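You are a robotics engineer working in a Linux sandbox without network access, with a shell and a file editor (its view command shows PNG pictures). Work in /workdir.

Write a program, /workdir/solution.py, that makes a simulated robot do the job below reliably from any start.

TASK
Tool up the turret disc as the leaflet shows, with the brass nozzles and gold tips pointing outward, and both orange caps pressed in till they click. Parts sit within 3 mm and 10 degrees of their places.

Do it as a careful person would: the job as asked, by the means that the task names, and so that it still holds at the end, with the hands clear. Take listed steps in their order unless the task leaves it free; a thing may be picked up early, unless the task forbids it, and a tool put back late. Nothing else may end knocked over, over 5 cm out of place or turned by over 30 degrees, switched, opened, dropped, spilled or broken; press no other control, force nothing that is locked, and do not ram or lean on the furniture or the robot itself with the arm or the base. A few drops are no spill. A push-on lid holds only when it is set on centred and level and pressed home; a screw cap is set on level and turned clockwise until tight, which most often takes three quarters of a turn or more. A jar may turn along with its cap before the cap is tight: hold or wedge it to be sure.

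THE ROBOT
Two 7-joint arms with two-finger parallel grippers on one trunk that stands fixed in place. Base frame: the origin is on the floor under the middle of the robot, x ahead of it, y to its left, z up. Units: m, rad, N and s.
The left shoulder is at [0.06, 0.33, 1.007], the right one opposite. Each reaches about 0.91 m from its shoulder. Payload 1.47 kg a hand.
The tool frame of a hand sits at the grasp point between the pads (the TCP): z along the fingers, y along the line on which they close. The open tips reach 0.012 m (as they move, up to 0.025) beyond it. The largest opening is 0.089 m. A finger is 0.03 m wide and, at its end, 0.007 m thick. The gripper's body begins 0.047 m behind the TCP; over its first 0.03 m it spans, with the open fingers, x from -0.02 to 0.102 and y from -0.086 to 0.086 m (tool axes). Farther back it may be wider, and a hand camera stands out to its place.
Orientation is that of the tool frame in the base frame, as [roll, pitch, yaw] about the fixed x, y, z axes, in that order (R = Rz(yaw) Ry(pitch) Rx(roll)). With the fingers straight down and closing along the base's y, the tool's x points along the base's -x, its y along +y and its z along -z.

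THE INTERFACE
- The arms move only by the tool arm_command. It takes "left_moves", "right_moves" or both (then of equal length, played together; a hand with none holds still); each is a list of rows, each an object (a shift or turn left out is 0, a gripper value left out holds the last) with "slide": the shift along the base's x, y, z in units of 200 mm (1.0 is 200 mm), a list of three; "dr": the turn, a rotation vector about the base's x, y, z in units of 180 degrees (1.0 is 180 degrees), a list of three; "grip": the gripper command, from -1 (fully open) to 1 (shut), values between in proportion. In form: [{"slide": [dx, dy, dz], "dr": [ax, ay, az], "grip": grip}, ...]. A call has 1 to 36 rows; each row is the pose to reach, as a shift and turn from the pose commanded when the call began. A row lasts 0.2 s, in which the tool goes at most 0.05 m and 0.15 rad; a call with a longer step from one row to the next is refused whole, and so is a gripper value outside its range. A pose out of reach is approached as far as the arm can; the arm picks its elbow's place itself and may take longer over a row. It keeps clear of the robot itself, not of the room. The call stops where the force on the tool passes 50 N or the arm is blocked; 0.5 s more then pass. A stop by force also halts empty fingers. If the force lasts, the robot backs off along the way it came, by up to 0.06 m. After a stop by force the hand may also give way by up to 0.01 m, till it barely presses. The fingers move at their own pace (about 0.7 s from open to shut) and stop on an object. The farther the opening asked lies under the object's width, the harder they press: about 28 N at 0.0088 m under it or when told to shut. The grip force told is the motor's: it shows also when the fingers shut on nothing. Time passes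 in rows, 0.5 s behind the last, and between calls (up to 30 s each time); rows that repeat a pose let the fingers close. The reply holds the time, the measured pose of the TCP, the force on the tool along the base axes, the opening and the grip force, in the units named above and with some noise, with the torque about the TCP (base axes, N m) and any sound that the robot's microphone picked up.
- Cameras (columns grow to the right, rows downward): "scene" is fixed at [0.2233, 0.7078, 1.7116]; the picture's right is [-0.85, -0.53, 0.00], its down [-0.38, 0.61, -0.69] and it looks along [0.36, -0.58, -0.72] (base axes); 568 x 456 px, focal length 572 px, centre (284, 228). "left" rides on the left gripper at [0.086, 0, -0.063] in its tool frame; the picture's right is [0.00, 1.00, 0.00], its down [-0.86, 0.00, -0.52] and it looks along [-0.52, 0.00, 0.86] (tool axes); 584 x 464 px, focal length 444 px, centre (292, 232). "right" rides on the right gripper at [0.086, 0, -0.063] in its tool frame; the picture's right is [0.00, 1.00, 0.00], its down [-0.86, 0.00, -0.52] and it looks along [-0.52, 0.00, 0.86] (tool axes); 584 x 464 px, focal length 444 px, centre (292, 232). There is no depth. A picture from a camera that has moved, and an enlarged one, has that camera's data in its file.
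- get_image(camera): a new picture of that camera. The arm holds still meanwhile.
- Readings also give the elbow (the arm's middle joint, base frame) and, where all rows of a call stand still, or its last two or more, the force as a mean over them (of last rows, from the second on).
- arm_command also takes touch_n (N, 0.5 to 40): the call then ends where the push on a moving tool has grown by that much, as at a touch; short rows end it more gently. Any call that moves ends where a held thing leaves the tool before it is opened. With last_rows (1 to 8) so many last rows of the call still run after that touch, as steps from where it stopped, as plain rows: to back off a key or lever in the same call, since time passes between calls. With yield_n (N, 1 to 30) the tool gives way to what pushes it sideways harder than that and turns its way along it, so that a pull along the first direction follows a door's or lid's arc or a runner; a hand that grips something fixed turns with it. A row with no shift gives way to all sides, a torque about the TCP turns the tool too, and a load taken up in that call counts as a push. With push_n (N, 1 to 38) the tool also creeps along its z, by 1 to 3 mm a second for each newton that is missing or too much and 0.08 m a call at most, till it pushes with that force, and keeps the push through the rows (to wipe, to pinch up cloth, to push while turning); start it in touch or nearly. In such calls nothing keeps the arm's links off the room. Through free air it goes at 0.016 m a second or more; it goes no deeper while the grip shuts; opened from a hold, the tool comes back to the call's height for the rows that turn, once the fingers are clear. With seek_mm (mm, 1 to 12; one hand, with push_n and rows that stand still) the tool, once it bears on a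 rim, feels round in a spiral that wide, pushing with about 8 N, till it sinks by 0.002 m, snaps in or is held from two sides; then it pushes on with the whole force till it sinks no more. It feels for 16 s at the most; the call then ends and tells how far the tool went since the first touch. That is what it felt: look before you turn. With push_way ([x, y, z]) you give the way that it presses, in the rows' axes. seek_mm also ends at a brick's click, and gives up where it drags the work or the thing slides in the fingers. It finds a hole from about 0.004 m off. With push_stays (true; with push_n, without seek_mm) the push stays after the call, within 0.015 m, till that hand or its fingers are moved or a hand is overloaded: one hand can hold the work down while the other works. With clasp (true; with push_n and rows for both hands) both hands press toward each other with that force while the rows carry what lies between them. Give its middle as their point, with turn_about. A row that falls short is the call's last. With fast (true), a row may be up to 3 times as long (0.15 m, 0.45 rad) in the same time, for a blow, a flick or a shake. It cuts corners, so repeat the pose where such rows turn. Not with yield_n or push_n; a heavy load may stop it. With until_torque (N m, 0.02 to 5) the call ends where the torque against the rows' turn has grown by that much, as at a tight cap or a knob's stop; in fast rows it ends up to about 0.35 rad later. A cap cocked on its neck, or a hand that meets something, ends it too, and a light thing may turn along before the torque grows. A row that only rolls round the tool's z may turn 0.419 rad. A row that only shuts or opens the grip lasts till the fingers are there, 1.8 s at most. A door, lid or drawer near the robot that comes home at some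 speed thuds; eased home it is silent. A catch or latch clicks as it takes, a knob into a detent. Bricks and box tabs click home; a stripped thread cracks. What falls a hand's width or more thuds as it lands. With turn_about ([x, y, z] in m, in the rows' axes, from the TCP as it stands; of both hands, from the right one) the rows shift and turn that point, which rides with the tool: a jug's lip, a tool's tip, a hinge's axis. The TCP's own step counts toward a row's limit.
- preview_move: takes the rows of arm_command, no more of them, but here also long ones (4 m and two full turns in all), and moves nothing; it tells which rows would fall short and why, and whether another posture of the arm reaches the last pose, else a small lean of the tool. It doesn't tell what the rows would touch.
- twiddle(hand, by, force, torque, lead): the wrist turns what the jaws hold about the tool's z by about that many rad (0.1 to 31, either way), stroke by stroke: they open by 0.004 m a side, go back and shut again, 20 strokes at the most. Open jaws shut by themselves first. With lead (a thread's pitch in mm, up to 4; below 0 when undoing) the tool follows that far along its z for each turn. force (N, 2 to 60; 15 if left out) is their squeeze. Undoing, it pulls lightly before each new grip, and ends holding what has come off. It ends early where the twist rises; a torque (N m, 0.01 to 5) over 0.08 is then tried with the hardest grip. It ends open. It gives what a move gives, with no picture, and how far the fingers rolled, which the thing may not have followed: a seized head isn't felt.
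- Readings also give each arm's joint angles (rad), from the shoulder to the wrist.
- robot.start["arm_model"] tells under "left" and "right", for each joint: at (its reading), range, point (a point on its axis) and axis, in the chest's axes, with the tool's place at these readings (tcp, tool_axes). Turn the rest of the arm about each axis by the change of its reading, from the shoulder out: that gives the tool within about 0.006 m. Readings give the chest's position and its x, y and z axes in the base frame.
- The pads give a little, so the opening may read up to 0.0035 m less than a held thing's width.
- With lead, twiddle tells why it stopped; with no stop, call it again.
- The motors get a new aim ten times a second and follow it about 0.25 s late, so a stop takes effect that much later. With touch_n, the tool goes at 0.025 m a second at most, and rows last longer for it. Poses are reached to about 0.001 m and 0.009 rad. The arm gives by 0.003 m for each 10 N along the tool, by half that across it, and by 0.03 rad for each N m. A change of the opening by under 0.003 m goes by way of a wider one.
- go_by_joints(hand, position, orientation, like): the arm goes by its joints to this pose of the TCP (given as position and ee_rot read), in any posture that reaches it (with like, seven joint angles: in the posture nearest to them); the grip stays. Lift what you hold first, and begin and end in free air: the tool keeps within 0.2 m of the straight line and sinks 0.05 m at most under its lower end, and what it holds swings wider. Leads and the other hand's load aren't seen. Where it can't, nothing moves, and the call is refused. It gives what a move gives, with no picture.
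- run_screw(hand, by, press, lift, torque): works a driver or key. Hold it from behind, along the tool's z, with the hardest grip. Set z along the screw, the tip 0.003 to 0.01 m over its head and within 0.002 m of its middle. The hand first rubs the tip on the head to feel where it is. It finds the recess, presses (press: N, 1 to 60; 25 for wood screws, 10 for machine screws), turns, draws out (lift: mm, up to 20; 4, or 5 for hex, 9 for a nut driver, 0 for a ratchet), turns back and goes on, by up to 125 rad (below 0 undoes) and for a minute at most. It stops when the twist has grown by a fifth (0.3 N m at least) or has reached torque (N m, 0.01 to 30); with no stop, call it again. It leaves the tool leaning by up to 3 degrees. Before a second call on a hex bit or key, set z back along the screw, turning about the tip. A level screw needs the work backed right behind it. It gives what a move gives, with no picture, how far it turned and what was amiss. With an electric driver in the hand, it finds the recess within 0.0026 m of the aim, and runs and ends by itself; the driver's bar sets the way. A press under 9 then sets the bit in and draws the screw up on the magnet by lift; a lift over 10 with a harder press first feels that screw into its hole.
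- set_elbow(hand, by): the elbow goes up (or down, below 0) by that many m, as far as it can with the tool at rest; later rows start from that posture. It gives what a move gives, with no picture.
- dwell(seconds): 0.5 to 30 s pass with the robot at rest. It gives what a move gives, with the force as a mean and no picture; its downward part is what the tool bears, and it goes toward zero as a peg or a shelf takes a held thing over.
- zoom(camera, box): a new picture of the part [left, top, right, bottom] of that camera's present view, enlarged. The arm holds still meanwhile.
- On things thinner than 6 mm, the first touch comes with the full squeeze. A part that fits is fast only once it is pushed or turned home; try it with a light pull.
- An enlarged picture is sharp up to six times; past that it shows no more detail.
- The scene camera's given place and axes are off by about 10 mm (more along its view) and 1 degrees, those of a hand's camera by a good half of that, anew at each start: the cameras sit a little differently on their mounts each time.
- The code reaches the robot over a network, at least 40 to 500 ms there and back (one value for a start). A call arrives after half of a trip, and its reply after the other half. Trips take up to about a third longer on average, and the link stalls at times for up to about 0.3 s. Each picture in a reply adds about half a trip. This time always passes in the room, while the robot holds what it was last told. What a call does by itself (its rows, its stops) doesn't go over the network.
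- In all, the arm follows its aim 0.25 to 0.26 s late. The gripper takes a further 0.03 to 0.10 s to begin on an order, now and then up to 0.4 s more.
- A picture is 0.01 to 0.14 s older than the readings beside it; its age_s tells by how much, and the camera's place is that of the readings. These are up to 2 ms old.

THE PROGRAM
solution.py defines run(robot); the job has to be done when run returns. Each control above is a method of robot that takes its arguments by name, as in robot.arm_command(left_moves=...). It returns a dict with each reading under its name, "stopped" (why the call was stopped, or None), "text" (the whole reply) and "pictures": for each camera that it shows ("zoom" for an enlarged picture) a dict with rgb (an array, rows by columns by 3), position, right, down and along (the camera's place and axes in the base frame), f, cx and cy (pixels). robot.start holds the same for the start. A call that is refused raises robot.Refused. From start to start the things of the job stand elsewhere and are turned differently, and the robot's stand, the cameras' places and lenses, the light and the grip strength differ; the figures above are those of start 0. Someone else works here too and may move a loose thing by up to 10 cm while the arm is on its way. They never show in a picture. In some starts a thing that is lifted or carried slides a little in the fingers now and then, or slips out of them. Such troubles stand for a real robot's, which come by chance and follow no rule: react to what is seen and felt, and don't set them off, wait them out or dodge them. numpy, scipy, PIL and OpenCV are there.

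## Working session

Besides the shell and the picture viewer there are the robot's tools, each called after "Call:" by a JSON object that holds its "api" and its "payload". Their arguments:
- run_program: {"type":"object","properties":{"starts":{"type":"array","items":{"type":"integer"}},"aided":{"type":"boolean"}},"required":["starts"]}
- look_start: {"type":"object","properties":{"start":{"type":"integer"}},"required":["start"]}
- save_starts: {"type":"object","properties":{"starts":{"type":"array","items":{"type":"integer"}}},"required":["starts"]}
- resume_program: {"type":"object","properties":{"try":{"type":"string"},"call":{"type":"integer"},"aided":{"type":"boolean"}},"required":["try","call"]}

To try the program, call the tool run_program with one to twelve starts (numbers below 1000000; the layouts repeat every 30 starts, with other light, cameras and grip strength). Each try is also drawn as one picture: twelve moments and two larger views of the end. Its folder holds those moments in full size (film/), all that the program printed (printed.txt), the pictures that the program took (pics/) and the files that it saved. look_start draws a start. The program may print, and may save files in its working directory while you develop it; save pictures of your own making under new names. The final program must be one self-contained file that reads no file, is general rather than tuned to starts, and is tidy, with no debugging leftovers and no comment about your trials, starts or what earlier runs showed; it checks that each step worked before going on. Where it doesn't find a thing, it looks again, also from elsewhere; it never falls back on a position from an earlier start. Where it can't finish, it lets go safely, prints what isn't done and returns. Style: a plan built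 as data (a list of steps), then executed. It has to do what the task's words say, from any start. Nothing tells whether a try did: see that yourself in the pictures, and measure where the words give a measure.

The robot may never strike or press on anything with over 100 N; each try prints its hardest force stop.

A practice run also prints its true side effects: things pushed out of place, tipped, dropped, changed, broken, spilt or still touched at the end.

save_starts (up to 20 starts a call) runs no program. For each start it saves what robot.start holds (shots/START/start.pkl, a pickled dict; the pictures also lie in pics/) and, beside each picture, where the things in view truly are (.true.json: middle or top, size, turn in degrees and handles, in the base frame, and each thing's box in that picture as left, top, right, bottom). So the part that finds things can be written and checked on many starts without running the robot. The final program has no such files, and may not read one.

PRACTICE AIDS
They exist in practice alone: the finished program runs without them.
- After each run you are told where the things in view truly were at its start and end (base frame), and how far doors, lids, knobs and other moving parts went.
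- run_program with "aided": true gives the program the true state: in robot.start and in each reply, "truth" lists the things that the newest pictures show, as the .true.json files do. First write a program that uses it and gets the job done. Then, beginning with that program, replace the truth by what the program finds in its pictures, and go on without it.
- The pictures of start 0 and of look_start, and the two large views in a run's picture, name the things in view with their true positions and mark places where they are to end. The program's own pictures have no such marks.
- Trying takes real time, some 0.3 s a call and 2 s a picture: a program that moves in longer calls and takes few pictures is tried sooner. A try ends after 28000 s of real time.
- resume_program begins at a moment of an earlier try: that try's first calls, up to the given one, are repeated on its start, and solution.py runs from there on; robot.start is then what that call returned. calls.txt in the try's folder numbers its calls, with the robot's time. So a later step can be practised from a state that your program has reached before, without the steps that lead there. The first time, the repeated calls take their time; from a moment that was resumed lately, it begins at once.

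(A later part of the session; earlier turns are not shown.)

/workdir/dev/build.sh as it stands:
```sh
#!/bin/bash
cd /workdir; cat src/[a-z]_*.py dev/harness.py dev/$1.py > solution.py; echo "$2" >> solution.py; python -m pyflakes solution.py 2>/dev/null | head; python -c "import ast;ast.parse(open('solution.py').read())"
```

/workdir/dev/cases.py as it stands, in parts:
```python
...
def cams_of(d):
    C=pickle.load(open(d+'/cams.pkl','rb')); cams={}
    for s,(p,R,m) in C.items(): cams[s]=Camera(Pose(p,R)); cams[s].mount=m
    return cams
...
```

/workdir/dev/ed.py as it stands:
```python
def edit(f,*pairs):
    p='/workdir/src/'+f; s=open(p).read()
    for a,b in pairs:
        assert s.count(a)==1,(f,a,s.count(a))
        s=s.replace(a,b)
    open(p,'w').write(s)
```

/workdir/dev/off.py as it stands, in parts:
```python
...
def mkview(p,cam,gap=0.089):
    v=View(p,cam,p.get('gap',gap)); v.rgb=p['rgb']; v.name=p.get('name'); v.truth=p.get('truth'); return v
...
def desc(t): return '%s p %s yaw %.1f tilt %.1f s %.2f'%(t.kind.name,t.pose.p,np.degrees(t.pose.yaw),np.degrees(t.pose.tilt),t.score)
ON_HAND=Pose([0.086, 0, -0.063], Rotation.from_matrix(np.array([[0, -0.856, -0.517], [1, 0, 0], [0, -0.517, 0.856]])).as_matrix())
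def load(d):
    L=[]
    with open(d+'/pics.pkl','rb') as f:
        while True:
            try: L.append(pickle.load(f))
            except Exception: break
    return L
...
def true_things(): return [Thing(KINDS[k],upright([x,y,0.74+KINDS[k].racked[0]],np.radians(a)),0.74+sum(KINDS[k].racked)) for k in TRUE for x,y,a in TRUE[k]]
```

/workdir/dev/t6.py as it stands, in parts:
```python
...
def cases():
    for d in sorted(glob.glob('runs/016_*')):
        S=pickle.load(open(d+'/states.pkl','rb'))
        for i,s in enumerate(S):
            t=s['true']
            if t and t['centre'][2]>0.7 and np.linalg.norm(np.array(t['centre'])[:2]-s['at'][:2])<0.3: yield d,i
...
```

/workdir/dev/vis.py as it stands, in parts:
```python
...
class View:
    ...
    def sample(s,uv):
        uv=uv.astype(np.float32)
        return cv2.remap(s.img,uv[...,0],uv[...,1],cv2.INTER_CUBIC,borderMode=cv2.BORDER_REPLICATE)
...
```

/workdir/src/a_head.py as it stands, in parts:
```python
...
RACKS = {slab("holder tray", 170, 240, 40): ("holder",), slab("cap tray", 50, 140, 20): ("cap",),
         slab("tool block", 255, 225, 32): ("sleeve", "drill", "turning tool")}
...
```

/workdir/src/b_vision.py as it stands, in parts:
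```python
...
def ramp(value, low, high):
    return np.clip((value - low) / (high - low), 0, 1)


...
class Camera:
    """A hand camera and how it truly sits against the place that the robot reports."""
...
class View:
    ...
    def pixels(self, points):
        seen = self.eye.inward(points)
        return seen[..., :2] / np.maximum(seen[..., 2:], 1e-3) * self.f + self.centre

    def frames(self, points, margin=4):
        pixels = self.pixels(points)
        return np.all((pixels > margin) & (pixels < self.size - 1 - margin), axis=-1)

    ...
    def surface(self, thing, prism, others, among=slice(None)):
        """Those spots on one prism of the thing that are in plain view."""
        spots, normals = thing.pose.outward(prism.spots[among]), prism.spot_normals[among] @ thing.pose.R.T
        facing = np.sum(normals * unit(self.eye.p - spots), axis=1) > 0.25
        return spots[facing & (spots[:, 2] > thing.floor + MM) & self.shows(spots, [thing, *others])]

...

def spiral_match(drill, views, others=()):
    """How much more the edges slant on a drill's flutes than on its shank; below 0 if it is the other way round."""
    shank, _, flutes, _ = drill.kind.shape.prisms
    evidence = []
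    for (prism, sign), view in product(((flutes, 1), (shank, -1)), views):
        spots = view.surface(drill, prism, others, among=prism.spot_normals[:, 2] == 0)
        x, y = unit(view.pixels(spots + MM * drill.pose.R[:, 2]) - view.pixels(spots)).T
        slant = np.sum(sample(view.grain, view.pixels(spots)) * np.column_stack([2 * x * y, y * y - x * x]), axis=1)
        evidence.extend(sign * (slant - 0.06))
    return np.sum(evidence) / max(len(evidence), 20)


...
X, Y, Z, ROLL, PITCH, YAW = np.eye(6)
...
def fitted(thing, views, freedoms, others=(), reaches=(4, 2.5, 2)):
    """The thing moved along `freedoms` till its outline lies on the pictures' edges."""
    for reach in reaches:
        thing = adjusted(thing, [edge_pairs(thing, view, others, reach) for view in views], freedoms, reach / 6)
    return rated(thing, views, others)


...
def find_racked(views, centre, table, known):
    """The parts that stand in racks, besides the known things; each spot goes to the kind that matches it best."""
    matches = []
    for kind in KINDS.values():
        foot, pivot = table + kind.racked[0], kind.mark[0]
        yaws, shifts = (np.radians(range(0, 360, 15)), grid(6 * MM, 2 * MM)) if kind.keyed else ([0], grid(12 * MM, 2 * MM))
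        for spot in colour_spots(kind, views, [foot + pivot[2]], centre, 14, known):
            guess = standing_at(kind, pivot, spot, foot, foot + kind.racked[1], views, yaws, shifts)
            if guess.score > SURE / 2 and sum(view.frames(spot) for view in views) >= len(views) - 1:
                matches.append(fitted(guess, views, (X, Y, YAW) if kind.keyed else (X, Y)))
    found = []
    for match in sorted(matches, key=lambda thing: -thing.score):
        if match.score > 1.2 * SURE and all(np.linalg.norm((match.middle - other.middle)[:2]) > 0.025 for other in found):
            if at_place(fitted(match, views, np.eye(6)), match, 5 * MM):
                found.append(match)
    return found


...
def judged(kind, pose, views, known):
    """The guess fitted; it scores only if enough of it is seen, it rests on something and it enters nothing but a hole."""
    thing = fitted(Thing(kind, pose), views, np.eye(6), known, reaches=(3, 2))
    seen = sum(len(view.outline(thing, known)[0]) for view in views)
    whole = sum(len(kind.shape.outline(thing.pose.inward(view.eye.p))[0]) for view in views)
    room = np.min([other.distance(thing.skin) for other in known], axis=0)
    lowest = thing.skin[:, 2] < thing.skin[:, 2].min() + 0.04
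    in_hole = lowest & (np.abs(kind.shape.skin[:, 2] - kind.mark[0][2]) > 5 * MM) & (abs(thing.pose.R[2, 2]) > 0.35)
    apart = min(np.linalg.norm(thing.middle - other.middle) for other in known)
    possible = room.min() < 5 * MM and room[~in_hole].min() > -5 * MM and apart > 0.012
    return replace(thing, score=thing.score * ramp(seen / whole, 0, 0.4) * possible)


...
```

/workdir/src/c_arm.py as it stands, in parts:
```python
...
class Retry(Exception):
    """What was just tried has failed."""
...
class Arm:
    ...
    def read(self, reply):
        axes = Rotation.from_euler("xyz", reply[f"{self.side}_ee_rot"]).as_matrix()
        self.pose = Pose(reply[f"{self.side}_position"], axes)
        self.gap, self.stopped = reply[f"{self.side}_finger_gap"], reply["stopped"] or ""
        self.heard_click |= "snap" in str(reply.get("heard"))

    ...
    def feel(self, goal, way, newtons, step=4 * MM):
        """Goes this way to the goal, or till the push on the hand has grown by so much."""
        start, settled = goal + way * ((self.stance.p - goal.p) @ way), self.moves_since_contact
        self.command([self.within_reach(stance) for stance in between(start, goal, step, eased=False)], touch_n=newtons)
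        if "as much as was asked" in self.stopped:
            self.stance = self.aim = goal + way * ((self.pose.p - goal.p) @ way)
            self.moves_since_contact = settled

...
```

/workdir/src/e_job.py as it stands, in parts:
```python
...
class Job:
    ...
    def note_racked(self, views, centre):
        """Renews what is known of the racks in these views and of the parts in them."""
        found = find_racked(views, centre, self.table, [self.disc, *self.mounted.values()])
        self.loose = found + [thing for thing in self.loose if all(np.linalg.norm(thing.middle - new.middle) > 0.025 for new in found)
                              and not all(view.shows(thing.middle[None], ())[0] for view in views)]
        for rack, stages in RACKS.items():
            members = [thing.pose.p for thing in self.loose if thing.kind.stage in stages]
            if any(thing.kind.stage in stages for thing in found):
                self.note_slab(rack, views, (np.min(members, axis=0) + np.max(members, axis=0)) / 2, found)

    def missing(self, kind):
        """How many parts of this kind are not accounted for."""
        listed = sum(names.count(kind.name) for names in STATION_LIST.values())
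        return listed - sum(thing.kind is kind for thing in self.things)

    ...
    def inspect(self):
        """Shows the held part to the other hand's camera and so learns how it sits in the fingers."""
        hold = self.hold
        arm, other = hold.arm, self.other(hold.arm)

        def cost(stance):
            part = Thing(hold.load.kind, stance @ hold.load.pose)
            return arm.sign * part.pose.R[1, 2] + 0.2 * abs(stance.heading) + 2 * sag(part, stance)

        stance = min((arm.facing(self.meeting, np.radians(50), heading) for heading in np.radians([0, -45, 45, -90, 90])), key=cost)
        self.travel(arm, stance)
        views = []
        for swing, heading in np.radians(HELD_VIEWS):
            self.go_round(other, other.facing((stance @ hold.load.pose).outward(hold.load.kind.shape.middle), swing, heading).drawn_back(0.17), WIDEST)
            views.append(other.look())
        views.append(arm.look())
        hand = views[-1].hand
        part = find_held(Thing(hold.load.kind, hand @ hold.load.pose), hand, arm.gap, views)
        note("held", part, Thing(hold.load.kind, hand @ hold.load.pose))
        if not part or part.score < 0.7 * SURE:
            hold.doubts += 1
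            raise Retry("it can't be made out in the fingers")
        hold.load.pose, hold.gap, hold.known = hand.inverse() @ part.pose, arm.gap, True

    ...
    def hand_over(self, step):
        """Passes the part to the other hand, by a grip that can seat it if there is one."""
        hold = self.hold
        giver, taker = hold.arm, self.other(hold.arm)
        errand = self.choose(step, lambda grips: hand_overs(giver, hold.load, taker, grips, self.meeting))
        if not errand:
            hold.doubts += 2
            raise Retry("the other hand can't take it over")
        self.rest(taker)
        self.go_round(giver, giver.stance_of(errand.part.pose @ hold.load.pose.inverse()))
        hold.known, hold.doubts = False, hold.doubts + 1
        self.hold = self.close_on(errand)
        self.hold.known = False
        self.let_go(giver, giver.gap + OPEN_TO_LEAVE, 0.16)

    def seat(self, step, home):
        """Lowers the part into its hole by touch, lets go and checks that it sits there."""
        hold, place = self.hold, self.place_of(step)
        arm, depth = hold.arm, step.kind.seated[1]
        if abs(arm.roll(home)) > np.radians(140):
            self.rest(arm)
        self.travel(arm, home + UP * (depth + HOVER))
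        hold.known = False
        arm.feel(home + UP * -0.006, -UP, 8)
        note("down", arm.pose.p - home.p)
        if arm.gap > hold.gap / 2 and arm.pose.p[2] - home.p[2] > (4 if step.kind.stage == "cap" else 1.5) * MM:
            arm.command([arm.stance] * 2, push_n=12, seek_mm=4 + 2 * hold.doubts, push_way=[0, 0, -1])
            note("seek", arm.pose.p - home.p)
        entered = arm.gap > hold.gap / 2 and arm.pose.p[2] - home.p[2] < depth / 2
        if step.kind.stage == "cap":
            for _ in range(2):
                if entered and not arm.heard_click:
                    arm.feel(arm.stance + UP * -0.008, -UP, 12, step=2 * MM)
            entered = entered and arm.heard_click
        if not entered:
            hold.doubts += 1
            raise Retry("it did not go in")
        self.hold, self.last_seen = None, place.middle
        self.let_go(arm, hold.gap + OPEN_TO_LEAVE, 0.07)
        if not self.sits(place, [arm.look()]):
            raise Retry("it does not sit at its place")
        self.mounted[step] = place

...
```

```bash
cd /workdir; cat > dev/c1.py <<'EOF'
exec(open('/workdir/dev/cases.py').read())
M=pickle.load(open('/workdir/dev/mounts.pkl','rb'))
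T=true_things(); tools=[t for t in T if t.kind.stage=='turning tool']
sets=[]
for d,m in M.items():
    cams={s:Camera(ON_HAND) for s in m}
    for s in m: cams[s].mount=m[s]
    V=[mkview(p,cams[p['side']]) for p in load(d) if p['side']=='right']
    V=[v for v in V if all(v.frames(t.middle) for t in tools[2:])]
    sets.append((d,V))
cams=cams_of('runs/022_start6'); sets.append(('023',[mkview(p,cams['right']) for p in load('runs/023_start6')]))
if __name__=='__main__':
  for d,V in sets:
    print(d,len(V))
    for t in tools:
        out=[]
        for name,lo,hi in (('top',0.5,2),('side',-2,0.5)):
            vals={c:[] for c in ('blue','dark','silver')}; px=[]
            for v in V:
                for pr in t.kind.shape.prisms[:2]:
                    nz=(pr.spot_normals@t.pose.R.T)[:,2]
                    sp=v.surface(t,pr,[o for o in T if o is not t],among=(nz>lo)&(nz<=hi))
                    for c in vals: vals[c].extend(sample(v.colours[c],v.pixels(sp)))
                    px.extend(sample(v.rgb,v.pixels(sp))/np.percentile(v.rgb.max(axis=2),70))
            out.append('%s n %3d b %.2f d %.2f s %.2f rgb %s'%(name,len(px),*[np.mean(x) for x in vals.values()],np.median(px,axis=0).round(2)))
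        print('  ',t.kind.name[:5],' | '.join(out))
EOF
OMP_NUM_THREADS=1 python dev/c1.py
```

```text
runs/012_start0 4
   rough top n  60 b 0.00 d 0.91 s 0.09 rgb [0.12 0.09 0.09] | side n 123 b 0.00 d 0.97 s 0.03 rgb [0.18 0.11 0.01]
   finis top n  72 b 0.00 d 0.00 s 1.00 rgb [0.98 0.98 0.96] | side n 123 b 0.00 d 0.15 s 0.85 rgb [0.52 0.38 0.12]
   chamf top n  60 b 0.91 d 0.02 s 0.07 rgb [0.14 0.44 0.8 ] | side n 123 b 0.53 d 0.46 s 0.00 rgb [0.03 0.07 0.13]
runs/012_start1 4
   rough top n  60 b 0.00 d 0.94 s 0.06 rgb [0.16 0.13 0.12] | side n 114 b 0.00 d 0.98 s 0.02 rgb [0.18 0.1  0.  ]
   finis top n  72 b 0.00 d 0.00 s 1.00 rgb [1.08 1.06 1.04] | side n 123 b 0.00 d 0.14 s 0.86 rgb [0.53 0.37 0.12]
   chamf top n  60 b 0.88 d 0.03 s 0.09 rgb [0.18 0.45 0.83] | side n 123 b 0.48 d 0.51 s 0.00 rgb [0.04 0.06 0.11]
runs/013_start10 4
   rough top n  60 b 0.00 d 0.88 s 0.12 rgb [0.1  0.08 0.07] | side n 115 b 0.00 d 0.96 s 0.04 rgb [0.18 0.11 0.01]
   finis top n  72 b 0.00 d 0.00 s 1.00 rgb [0.98 0.98 0.94] | side n 115 b 0.00 d 0.13 s 0.87 rgb [0.5  0.36 0.1 ]
   chamf top n  60 b 0.93 d 0.00 s 0.07 rgb [0.15 0.42 0.75] | side n 123 b 0.39 d 0.61 s 0.00 rgb [0.02 0.06 0.09]
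runs/013_start12 4
   rough top n  60 b 0.00 d 0.90 s 0.10 rgb [0.11 0.1  0.11] | side n 113 b 0.00 d 0.98 s 0.02 rgb [0.2  0.12 0.01]
   finis top n  72 b 0.00 d 0.00 s 1.00 rgb [0.98 0.98 0.97] | side n 109 b 0.00 d 0.10 s 0.90 rgb [0.53 0.4  0.13]
   chamf top n  60 b 0.91 d 0.03 s 0.06 rgb [0.15 0.48 0.88] | side n 123 b 0.53 d 0.47 s 0.00 rgb [0.02 0.08 0.13]
runs/013_start14 4
   rough top n  60 b 0.00 d 0.89 s 0.11 rgb [0.18 0.13 0.12] | side n 106 b 0.00 d 0.94 s 0.06 rgb [0.22 0.13 0.01]
   finis top n  72 b 0.00 d 0.00 s 1.00 rgb [1.03 0.99 0.92] | side n 110 b 0.00 d 0.10 s 0.90 rgb [0.54 0.36 0.09]
   chamf top n  60 b 0.86 d 0.08 s 0.06 rgb [0.18 0.47 0.85] | side n 123 b 0.23 d 0.76 s 0.01 rgb [0.04 0.06 0.05]
runs/013_start16 4
   rough top n  60 b 0.00 d 0.91 s 0.09 rgb [0.18 0.11 0.11] | side n 120 b 0.00 d 0.98 s 0.02 rgb [0.2  0.11 0.  ]
   finis top n  72 b 0.00 d 0.00 s 1.00 rgb [0.98 0.9  0.81] | side n 123 b 0.00 d 0.14 s 0.86 rgb [0.53 0.35 0.1 ]
   chamf top n  60 b 0.86 d 0.06 s 0.08 rgb [0.2  0.41 0.72] | side n 123 b 0.23 d 0.77 s 0.00 rgb [0.03 0.07 0.06]
runs/013_start2 4
   rough top n  60 b 0.00 d 0.83 s 0.17 rgb [0.18 0.15 0.14] | side n 123 b 0.00 d 0.97 s 0.03 rgb [0.18 0.1  0.01]
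   finis top n  72 b 0.00 d 0.00 s 1.00 rgb [1.01 0.98 0.96] | side n 123 b 0.00 d 0.22 s 0.78 rgb [0.5  0.35 0.09]
   chamf top n  60 b 0.86 d 0.05 s 0.09 rgb [0.2  0.47 0.85] | side n 123 b 0.38 d 0.61 s 0.01 rgb [0.05 0.07 0.08]
runs/013_start4 4
   rough top n  60 b 0.00 d 0.89 s 0.11 rgb [0.11 0.09 0.04] | side n  95 b 0.00 d 0.97 s 0.03 rgb [0.15 0.08 0.  ]
   finis top n  72 b 0.00 d 0.00 s 1.00 rgb [1.06 1.04 0.98] | side n 109 b 0.00 d 0.14 s 0.86 rgb [0.53 0.39 0.09]
   chamf top n  60 b 0.91 d 0.01 s 0.08 rgb [0.18 0.47 0.81] | side n 123 b 0.34 d 0.66 s 0.01 rgb [0.02 0.07 0.06]
runs/013_start6 4
   rough top n  60 b 0.00 d 0.87 s 0.13 rgb [0.13 0.1  0.12] | side n 119 b 0.00 d 0.97 s 0.03 rgb [0.2  0.12 0.01]
   finis top n  72 b 0.00 d 0.00 s 1.00 rgb [0.97 0.92 0.84] | side n 111 b 0.00 d 0.08 s 0.92 rgb [0.54 0.37 0.1 ]
   chamf top n  60 b 0.88 d 0.04 s 0.08 rgb [0.18 0.39 0.71] | side n 123 b 0.47 d 0.52 s 0.01 rgb [0.04 0.08 0.1 ]
runs/013_start8 4
   rough top n  60 b 0.00 d 0.91 s 0.09 rgb [0.09 0.08 0.1 ] | side n 119 b 0.00 d 0.98 s 0.02 rgb [0.18 0.11 0.01]
   finis top n  72 b 0.00 d 0.00 s 1.00 rgb [0.98 0.98 0.96] | side n 123 b 0.00 d 0.18 s 0.82 rgb [0.51 0.37 0.1 ]
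   chamf top n  60 b 0.91 d 0.04 s 0.05 rgb [0.17 0.46 0.87] | side n 123 b 0.47 d 0.52 s 0.01 rgb [0.03 0.07 0.1 ]
023 4
   rough top n  60 b 0.00 d 0.87 s 0.13 rgb [0.16 0.11 0.13] | side n  90 b 0.00 d 0.96 s 0.04 rgb [0.14 0.07 0.  ]
   finis top n  57 b 0.00 d 0.00 s 1.00 rgb [0.84 0.76 0.68] | side n 136 b 0.00 d 0.09 s 0.91 rgb [0.59 0.42 0.17]
   chamf top n  57 b 0.78 d 0.07 s 0.15 rgb [0.18 0.34 0.54] | side n 121 b 0.31 d 0.62 s 0.08 rgb [0.13 0.14 0.13]
```

```bash
cd /workdir; cat > solution.py <<'EOF'
def run(robot):
    for k,v in robot.start.items():
        if k not in ('pictures','arm_model','truth'): print(k,v)
EOF
```

```text
(no output)
```

Call:
{"api": "resume_program", "payload": {"try": "021_start6", "call": 300}}

```text
start 6: the program ran to its end; ended at 774 s after 0 calls; force stops 0; side effects: tu turner is still touched; picture: runs/024_start6/film.png
truly, at the start (base frame, m): round holder middle [0.597, 0.4, 0.781], turned -180.0 degrees; square holder middle [0.597, 0.318, 0.781], turned -90.0 degrees; round holder middle [0.598, 0.24, 0.781], turned 90.0 degrees; square holder middle [0.68, 0.4, 0.781], turned -180.0 degrees; round holder middle [0.682, 0.32, 0.781], turned 0.0 degrees; square holder middle [0.68, 0.24, 0.781], turned -180.0 degrees; red sleeve middle [0.585, -0.32, 0.768], turned -90.0 degrees; spot drill middle [0.755, -0.245, 0.785], turned -90.0 degrees; yellow sleeve middle [0.585, -0.395, 0.768], turned -90.0 degrees; twist drill middle [0.755, -0.32, 0.8], turned -90.0 degrees; green sleeve middle [0.585, -0.245, 0.768], turned -90.0 degrees; reamer middle [0.755, -0.395, 0.793], turned -90.0 degrees; roughing tool middle [0.663, -0.395, 0.79], turned -180.0 degrees; finishing tool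 middle [0.663, -0.245, 0.79], turned -180.0 degrees; chamfering tool middle [0.663, -0.32, 0.79], turned -180.0 degrees; blanking cap middle [0.8, 0.355, 0.762], turned 180.0 degrees
truly, at the end (base frame, m): round holder middle [0.57, 0.0, 0.797], turned -180.0 degrees; square holder middle [0.752, 0.0, 0.797], turned 0.0 degrees; round holder middle [0.723, 0.064, 0.797], turned 46.0 degrees; square holder middle [0.595, 0.065, 0.797], turned 135.0 degrees; round holder middle [0.724, -0.063, 0.797], turned -45.0 degrees; square holder middle [0.595, -0.065, 0.797], turned -135.0 degrees; red sleeve middle [0.57, 0.0, 0.826], turned -68.0 degrees; spot drill middle [0.569, 0.0, 0.841], turned -50.0 degrees; yellow sleeve middle [0.723, 0.064, 0.826], turned -37.0 degrees; twist drill middle [0.723, 0.064, 0.856], turned -55.0 degrees; green sleeve middle [0.724, -0.063, 0.826], turned -113.0 degrees; reamer middle [0.715, -0.187, 0.748], turned 107.0 degrees; roughing tool middle [0.594, 0.072, 0.927], turned 135.0 degrees; finishing tool middle [0.663, -0.245, 0.79], turned -180.0 degrees; chamfering tool middle [0.592, 0.069, 0.846], turned 135.0 degrees; blanking cap middle [0.66, -0.09, 0.798], turned 120.0 degrees
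stopped None
text time: 774.2
left_position: [0.4997, 0.38, 1.0525]
left_ee_rot: [-3.138, -0.355, -0.002]
left_force: [0.2, 0.1, -1.0]
left_wrist_torque: [-0.03, 0.01, 0.04]
left_finger_gap: 0.0891
left_grip_force: 0.1
left_joint angles: [-0.332, -0.393, 0.175, 2.295, 0.154, 0.888, -0.236]
left_elbow: [0.0017, 0.2986, 1.2961]
right_position: [0.6042, 0.0608, 0.9595]
right_ee_rot: [-3.121, -0.257, -0.789]
right_force: [-3.0, -2.7, 29.0]
right_wrist_torque: [-0.13, 0.52, -0.03]
right_finger_gap: 0.0161
right_grip_force: 27.0
right_joint angles: [0.585, 0.724, 0.216, 1.066, -0.408, 1.351, 1.618]
right_elbow: [0.2459, -0.1917, 1.1919]
right joints allow a turn about the tool's z of: [1.571, -4.887]
chest position: [-0.0006, -0.0003, 1.0071]
chest axes: [[1.0, 0.0, 0.0006], [0.0, 1.0, 0.0001], [-0.0006, -0.0001, 1.0]]
time 774.2
left_position [0.4997, 0.38, 1.0525]
left_ee_rot [-3.138, -0.355, -0.002]
left_force [0.2, 0.1, -1.0]
left_wrist_torque [-0.03, 0.01, 0.04]
left_finger_gap 0.0891
left_grip_force 0.1
left_joint angles [-0.332, -0.393, 0.175, 2.295, 0.154, 0.888, -0.236]
left_elbow [0.0017, 0.2986, 1.2961]
right_position [0.6042, 0.0608, 0.9595]
right_ee_rot [-3.121, -0.257, -0.789]
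right_force [-3.0, -2.7, 29.0]
right_wrist_torque [-0.13, 0.52, -0.03]
right_finger_gap 0.0161
right_grip_force 27.0
right_joint angles [0.585, 0.724, 0.216, 1.066, -0.408, 1.351, 1.618]
right_elbow [0.2459, -0.1917, 1.1919]
right joints allow a turn about the tool's z of [1.571, -4.887]
chest position [-0.0006, -0.0003, 1.0071]
chest axes [[1.0, 0.0, 0.0006], [0.0, 1.0, 0.0001], [-0.0006, -0.0001, 1.0]]
```

```bash
cd /workdir; cp -r src dev/src_v4; cat > /tmp/p.py <<'EOF'
exec(open('/workdir/dev/ed.py').read())
edit('b_vision.py',
('''def spiral_match(''','''FINISHES = ("dark", "silver", "blue")


def finish_match(thing, views, others=()):
    """1 unless a polished part's upward faces, which alone show its own colour, look more like another finish."""
    own, seen = thing.kind.shape.prisms[0].colour, dict.fromkeys(FINISHES, 3.0)
    for prism, view in product(thing.kind.shape.prisms, views):
        if prism.colour in FINISHES:
            pixels = view.pixels(view.surface(thing, prism, others, among=prism.spot_normals @ thing.pose.R[2] > 0.5))
            seen = {finish: count + sample(view.colours[finish], pixels).sum() for finish, count in seen.items()}
    return seen.get(own, 3.0) / max(seen.values())


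def spiral_match('''),
('''                matches.append(fitted(guess, views, (X, Y, YAW) if kind.keyed else (X, Y)))
''','''                match = fitted(guess, views, (X, Y, YAW) if kind.keyed else (X, Y))
                matches.append(replace(match, score=match.score * finish_match(match, views)))
'''),
('''score=thing.score * ramp(seen / whole, 0, 0.4) * possible)''','''score=thing.score * ramp(seen / whole, 0, 0.4) * finish_match(thing, views, known) * possible)'''))
edit('e_job.py',
('''        for rack, stages in RACKS.items():
''','''        for thing in sorted(self.loose, key=lambda thing: thing.score):
            if self.missing(thing.kind) < 0:
                self.loose.remove(thing)
        for rack, stages in RACKS.items():
'''),
('''            hold.doubts += 1
            raise Retry("it can't be made out''','''            raise Retry("it can't be made out'''),
('''            hold.doubts += 2
''','''            hold.doubts += 1
'''),
('''        hold.known, hold.doubts = False, hold.doubts + 1
''',''),
('''            hold.doubts += 1
            raise Retry("it did not go in")''','''            raise Retry("it did not go in")'''),
('''        hold.known = False
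        arm.feel(home''','''        arm.feel(home'''),
('''            self.hold.known = False

    def keep_at''','''            self.hold.known, self.hold.doubts = False, self.hold.doubts + 1

    def keep_at'''))
EOF
python /tmp/p.py; cat > dev/c2.py <<'EOF'
exec(open('/workdir/dev/c1.py').read().split("if __name__")[0])
for d,V in sets:
    print(d,[ [round(float(finish_match(replace(t,kind=k.kind),V)),2) for k in tools] for t in tools])
F=find_racked(sets[-1][1],np.array([0.62,-0.394,0.78]),0.7395,[])
for t in F: print(desc(t))
EOF
OMP_NUM_THREADS=1 python dev/c2.py
```

```text
runs/012_start0 [[1.0, 0.36, 0.05], [0.05, 1.0, 0.05], [0.07, 0.34, 1.0]]
runs/012_start1 [[1.0, 0.31, 0.05], [0.05, 1.0, 0.05], [0.08, 0.37, 1.0]]
runs/013_start10 [[1.0, 0.4, 0.05], [0.05, 1.0, 0.05], [0.06, 0.33, 1.0]]
runs/013_start12 [[1.0, 0.37, 0.05], [0.05, 1.0, 0.05], [0.08, 0.32, 1.0]]
runs/013_start14 [[1.0, 0.39, 0.05], [0.05, 1.0, 0.05], [0.14, 0.34, 1.0]]
runs/013_start16 [[1.0, 0.35, 0.05], [0.05, 1.0, 0.05], [0.12, 0.36, 1.0]]
runs/013_start2 [[1.0, 0.48, 0.06], [0.05, 1.0, 0.05], [0.11, 0.38, 1.0]]
runs/013_start4 [[1.0, 0.38, 0.05], [0.05, 1.0, 0.05], [0.06, 0.35, 1.0]]
runs/013_start6 [[1.0, 0.41, 0.05], [0.05, 1.0, 0.05], [0.1, 0.35, 1.0]]
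runs/013_start8 [[1.0, 0.35, 0.05], [0.05, 1.0, 0.05], [0.09, 0.31, 1.0]]
023 [[1.0, 0.41, 0.05], [0.06, 1.0, 0.06], [0.15, 0.55, 1.0]]
yellow sleeve p [ 0.5864 -0.3948  0.7495] yaw 0.0 tilt 0.0 s 0.90
green sleeve p [ 0.5857 -0.2443  0.7495] yaw 0.0 tilt 0.0 s 0.89
spot drill p [ 0.7561 -0.2449  0.7475] yaw 0.0 tilt 0.0 s 0.74
twist drill p [ 0.7557 -0.3201  0.7475] yaw 0.0 tilt 0.0 s 0.72
chamfering tool p [ 0.6708 -0.3197  0.7475] yaw -179.9 tilt 0.0 s 0.66
roughing tool p [ 0.6706 -0.3948  0.7475] yaw -178.2 tilt 0.0 s 0.65
finishing tool p [ 0.6709 -0.2446  0.7475] yaw 179.6 tilt 0.0 s 0.60
reamer p [ 0.7557 -0.3965  0.7475] yaw 0.0 tilt 0.0 s 0.52
```

```bash
cd /workdir; for d in runs/015_* runs/016_* runs/020_*; do echo $d; grep -E "forced|left the tool|^stray close|EXC GiveUp" $d/log.txt | awk '{ if ($0 ~ /left the tool/ && $0 ~ /^  #/) {match($0,/p \[[^]]*\]/); match($0,/gap/); s=$0; sub(/.*p \[/,"",s); sub(/\].*/,"",s); printf "   DROP %s %s |", $4, s} else if ($0 ~ /^stray close/) {s=$0; sub(/yaw.*/,"",s); print s} else if ($0 ~ /GiveUp/) print $0 }' | cut -c1-200; done 2>/dev/null | head -120
```

```text
runs/015_start1
runs/015_start10
   DROP l 0.5927, 0.3305, 0.9115 |   DROP r 0.6795, -0.151, 0.988 |
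runs/015_start11
runs/015_start2
   DROP r 0.7248, 0.0133, 0.9445 |
runs/015_start3
runs/015_start4
   DROP r 0.7229, -0.0646, 0.8879 |
runs/015_start6
   DROP l 0.6796, 0.401, 0.8554 |   DROP r 0.7539, -0.3189, 0.9464 |
runs/015_start7
runs/015_start8
runs/015_start9
runs/016_start1
   DROP l 0.587, 0.2954, 0.9108 |   DROP l 0.6676, 0.3556, 0.9114 |   DROP l 0.7218, 0.0642, 0.8707 |   DROP l 0.6028, 0.3115, 0.9118 |   DROP l 0.6806, 0.2981, 0.9118 |   DROP l 0.5943, -0.0623, 0.87
runs/016_start11
   DROP l 0.568, 0.0043, 0.91 |   DROP l 0.6056, 0.1112, 0.9099 |   DROP l 0.6583, 0.1512, 0.8826 |   DROP l 0.6554, 0.1981, 0.9127 |   DROP l 0.6986, 0.1299, 0.9094 |   DROP l 0.5951, -0.0636, 0.8707
runs/016_start12
   DROP l 0.5681, 0.0047, 0.9102 |   DROP l 0.6659, 0.3547, 0.9115 |   DROP l 0.7219, 0.0643, 0.8756 |   DROP l 0.6146, 0.2841, 0.9116 |   DROP l 0.6953, 0.1692, 0.9117 |   DROP l 0.6594, 0.1614, 0.88
runs/016_start3
   DROP r 0.5729, -0.0823, 0.9109 |   DROP r 0.5949, -0.3556, 0.9199 |   DROP r 0.6184, -0.1977, 0.9098 |   DROP r 0.6376, -0.091, 0.9369 |   DROP r 0.7221, 0.055, 0.9452 |   DROP r 0.7288, -0.1387, 0
runs/016_start5
   DROP l 0.5675, -0.0006, 0.905 |   DROP l 0.5949, 0.0655, 0.8737 |   DROP l 0.7216, 0.0646, 0.8698 |   DROP l 0.7456, 0.0021, 0.911 |   DROP l 0.6881, 0.2282, 0.9109 |   DROP l 0.5978, -0.0554, 0.88
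runs/016_start7
   DROP r 0.5691, -0.001, 0.9093 |   DROP r 0.5872, -0.3777, 0.9199 |   DROP r 0.716, -0.0687, 0.9111 |   DROP r 0.6846, -0.153, 0.9358 |   DROP r 0.7393, -0.1689, 0.9465 |   DROP r 0.7308, -0.1744, 0
runs/016_start8
   DROP r 0.5796, -0.2017, 0.9101 |   DROP r 0.5939, -0.3581, 0.9097 |   DROP r 0.7218, -0.0627, 0.8894 |   DROP r 0.6828, -0.1522, 0.9341 |   DROP r 0.7213, 0.0622, 0.9404 |   DROP r 0.7223, -0.0636,
runs/016_start9
   DROP r 0.5694, -0.0, 0.8893 |   DROP r 0.5809, -0.3934, 0.9144 |   DROP r 0.7204, -0.0642, 0.8954 |   DROP r 0.5841, -0.0186, 0.9362 |   DROP r 0.7451, -0.244, 0.9465 |   DROP r 0.7257, -0.1384, 0.
runs/020_start1
   DROP l 0.5909, 0.3288, 0.9069 |stray close round holder p [0.5911 0.5011 0.8063] 
   DROP l 0.5931, 0.0659, 0.8855 |stray close square holder p [0.5954 0.0621 0.765 ] 
   DROP l 0.6903, 0.2657, 0.9068 |stray close round holder p [0.6829 0.3201 0.7497] 
   DROP l 0.7044, 0.0888, 0.9265 |stray close square holder p [0.6839 0.162  0.7671] 
   DROP l 0.6578, 0.0915, 0.8642 |stray close cap p [0.6599 0.09   0.786 ] 
   DROP r 0.5696, -0.0014, 0.914 |EXC GiveUp the red sleeve was not found
stray close yellow sleeve p [0.7235 0.0623 0.8102] 
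   DROP r 0.7207, -0.0635, 0.9093 |stray close green sleeve p [ 0.6932 -0.0856  0.8062] 
   DROP r 0.7316, -0.0874, 0.9519 |stray close twist drill p [ 0.7957 -0.2052  0.745 ] 
   DROP r 0.6289, -0.1095, 0.9432 |EXC GiveUp the roughing tool was not found
   DROP r 0.6028, -0.0643, 0.944 |stray close chamfering tool p [ 0.6716 -0.1549  0.7477] 
runs/020_start3
   DROP l 0.5951, 0.0663, 0.8851 |stray close square holder p [0.8773 0.4323 0.815 ] 
EXC GiveUp the square holder was not found
   DROP l 0.733, 0.0309, 0.9251 |stray close square holder p [0.6873 0.1717 0.8085] 
   DROP l 0.6199, -0.0005, 1.0637 |   DROP l 0.6196, -0.0006, 1.0635 |stray close square holder p [ 0.669  -0.3443  0.822 ] 
stray close square holder p [ 0.9364 -0.0734  0.7607] 
stray close square holder p [0.8813 0.4338 0.8155] 
EXC GiveUp the square holder was not found
   DROP l 0.7068, 0.0716, 0.9046 |stray close cap p [0.6637 0.1738 0.7606] 
   DROP r 0.6817, -0.0687, 0.9201 |stray close yellow sleeve p [ 0.5875 -0.1525  0.7504] 
   DROP r 0.573, -0.0043, 0.9376 |stray close spot drill p [ 0.6751 -0.0672  0.8017] 
   DROP r 0.7414, -0.285, 0.9432 |stray close reamer p [ 0.7516 -0.3699  0.7717] 
runs/020_start5
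   DROP l 0.5955, 0.2385, 0.854 |stray close round holder p [0.6003 0.2388 0.7488] 
   DROP l 0.7152, -0.0161, 0.916 |stray close round holder p [0.5606 0.1759 0.7639] 
stray close round holder p [0.6762 0.4936 0.8086] 
   DROP l 0.7039, 0.1554, 0.8628 |stray close cap p [0.7866 0.2692 0.7602] 
   DROP r 0.5714, -0.0499, 0.9124 |stray close red sleeve p [ 0.5767 -0.1256  0.7484] 
   DROP r 0.6219, -0.264, 0.9232 |stray close yellow sleeve p [ 0.599  -0.3395  0.7722] 
   DROP r 0.7199, -0.063, 0.9092 |stray close green sleeve p [ 0.6478 -0.1697  0.7502] 
   DROP r 0.6613, -0.1231, 0.9398 |stray close spot drill p [ 0.7114 -0.1943  0.7442] 
   DROP r 0.6536, -0.1574, 1.0592 |EXC GiveUp the spot drill was not found
   DROP r 0.7483, -0.2748, 0.9506 |stray close twist drill p [ 0.7534 -0.3203  0.8484] 
```

```bash
cd /workdir; df -h . | tail -1; du -sh runs; dev/build.sh e16 "LIMIT=14"
```

```text
/dev/vda        252G  2.0G   80G   3% /
511M	runs
```

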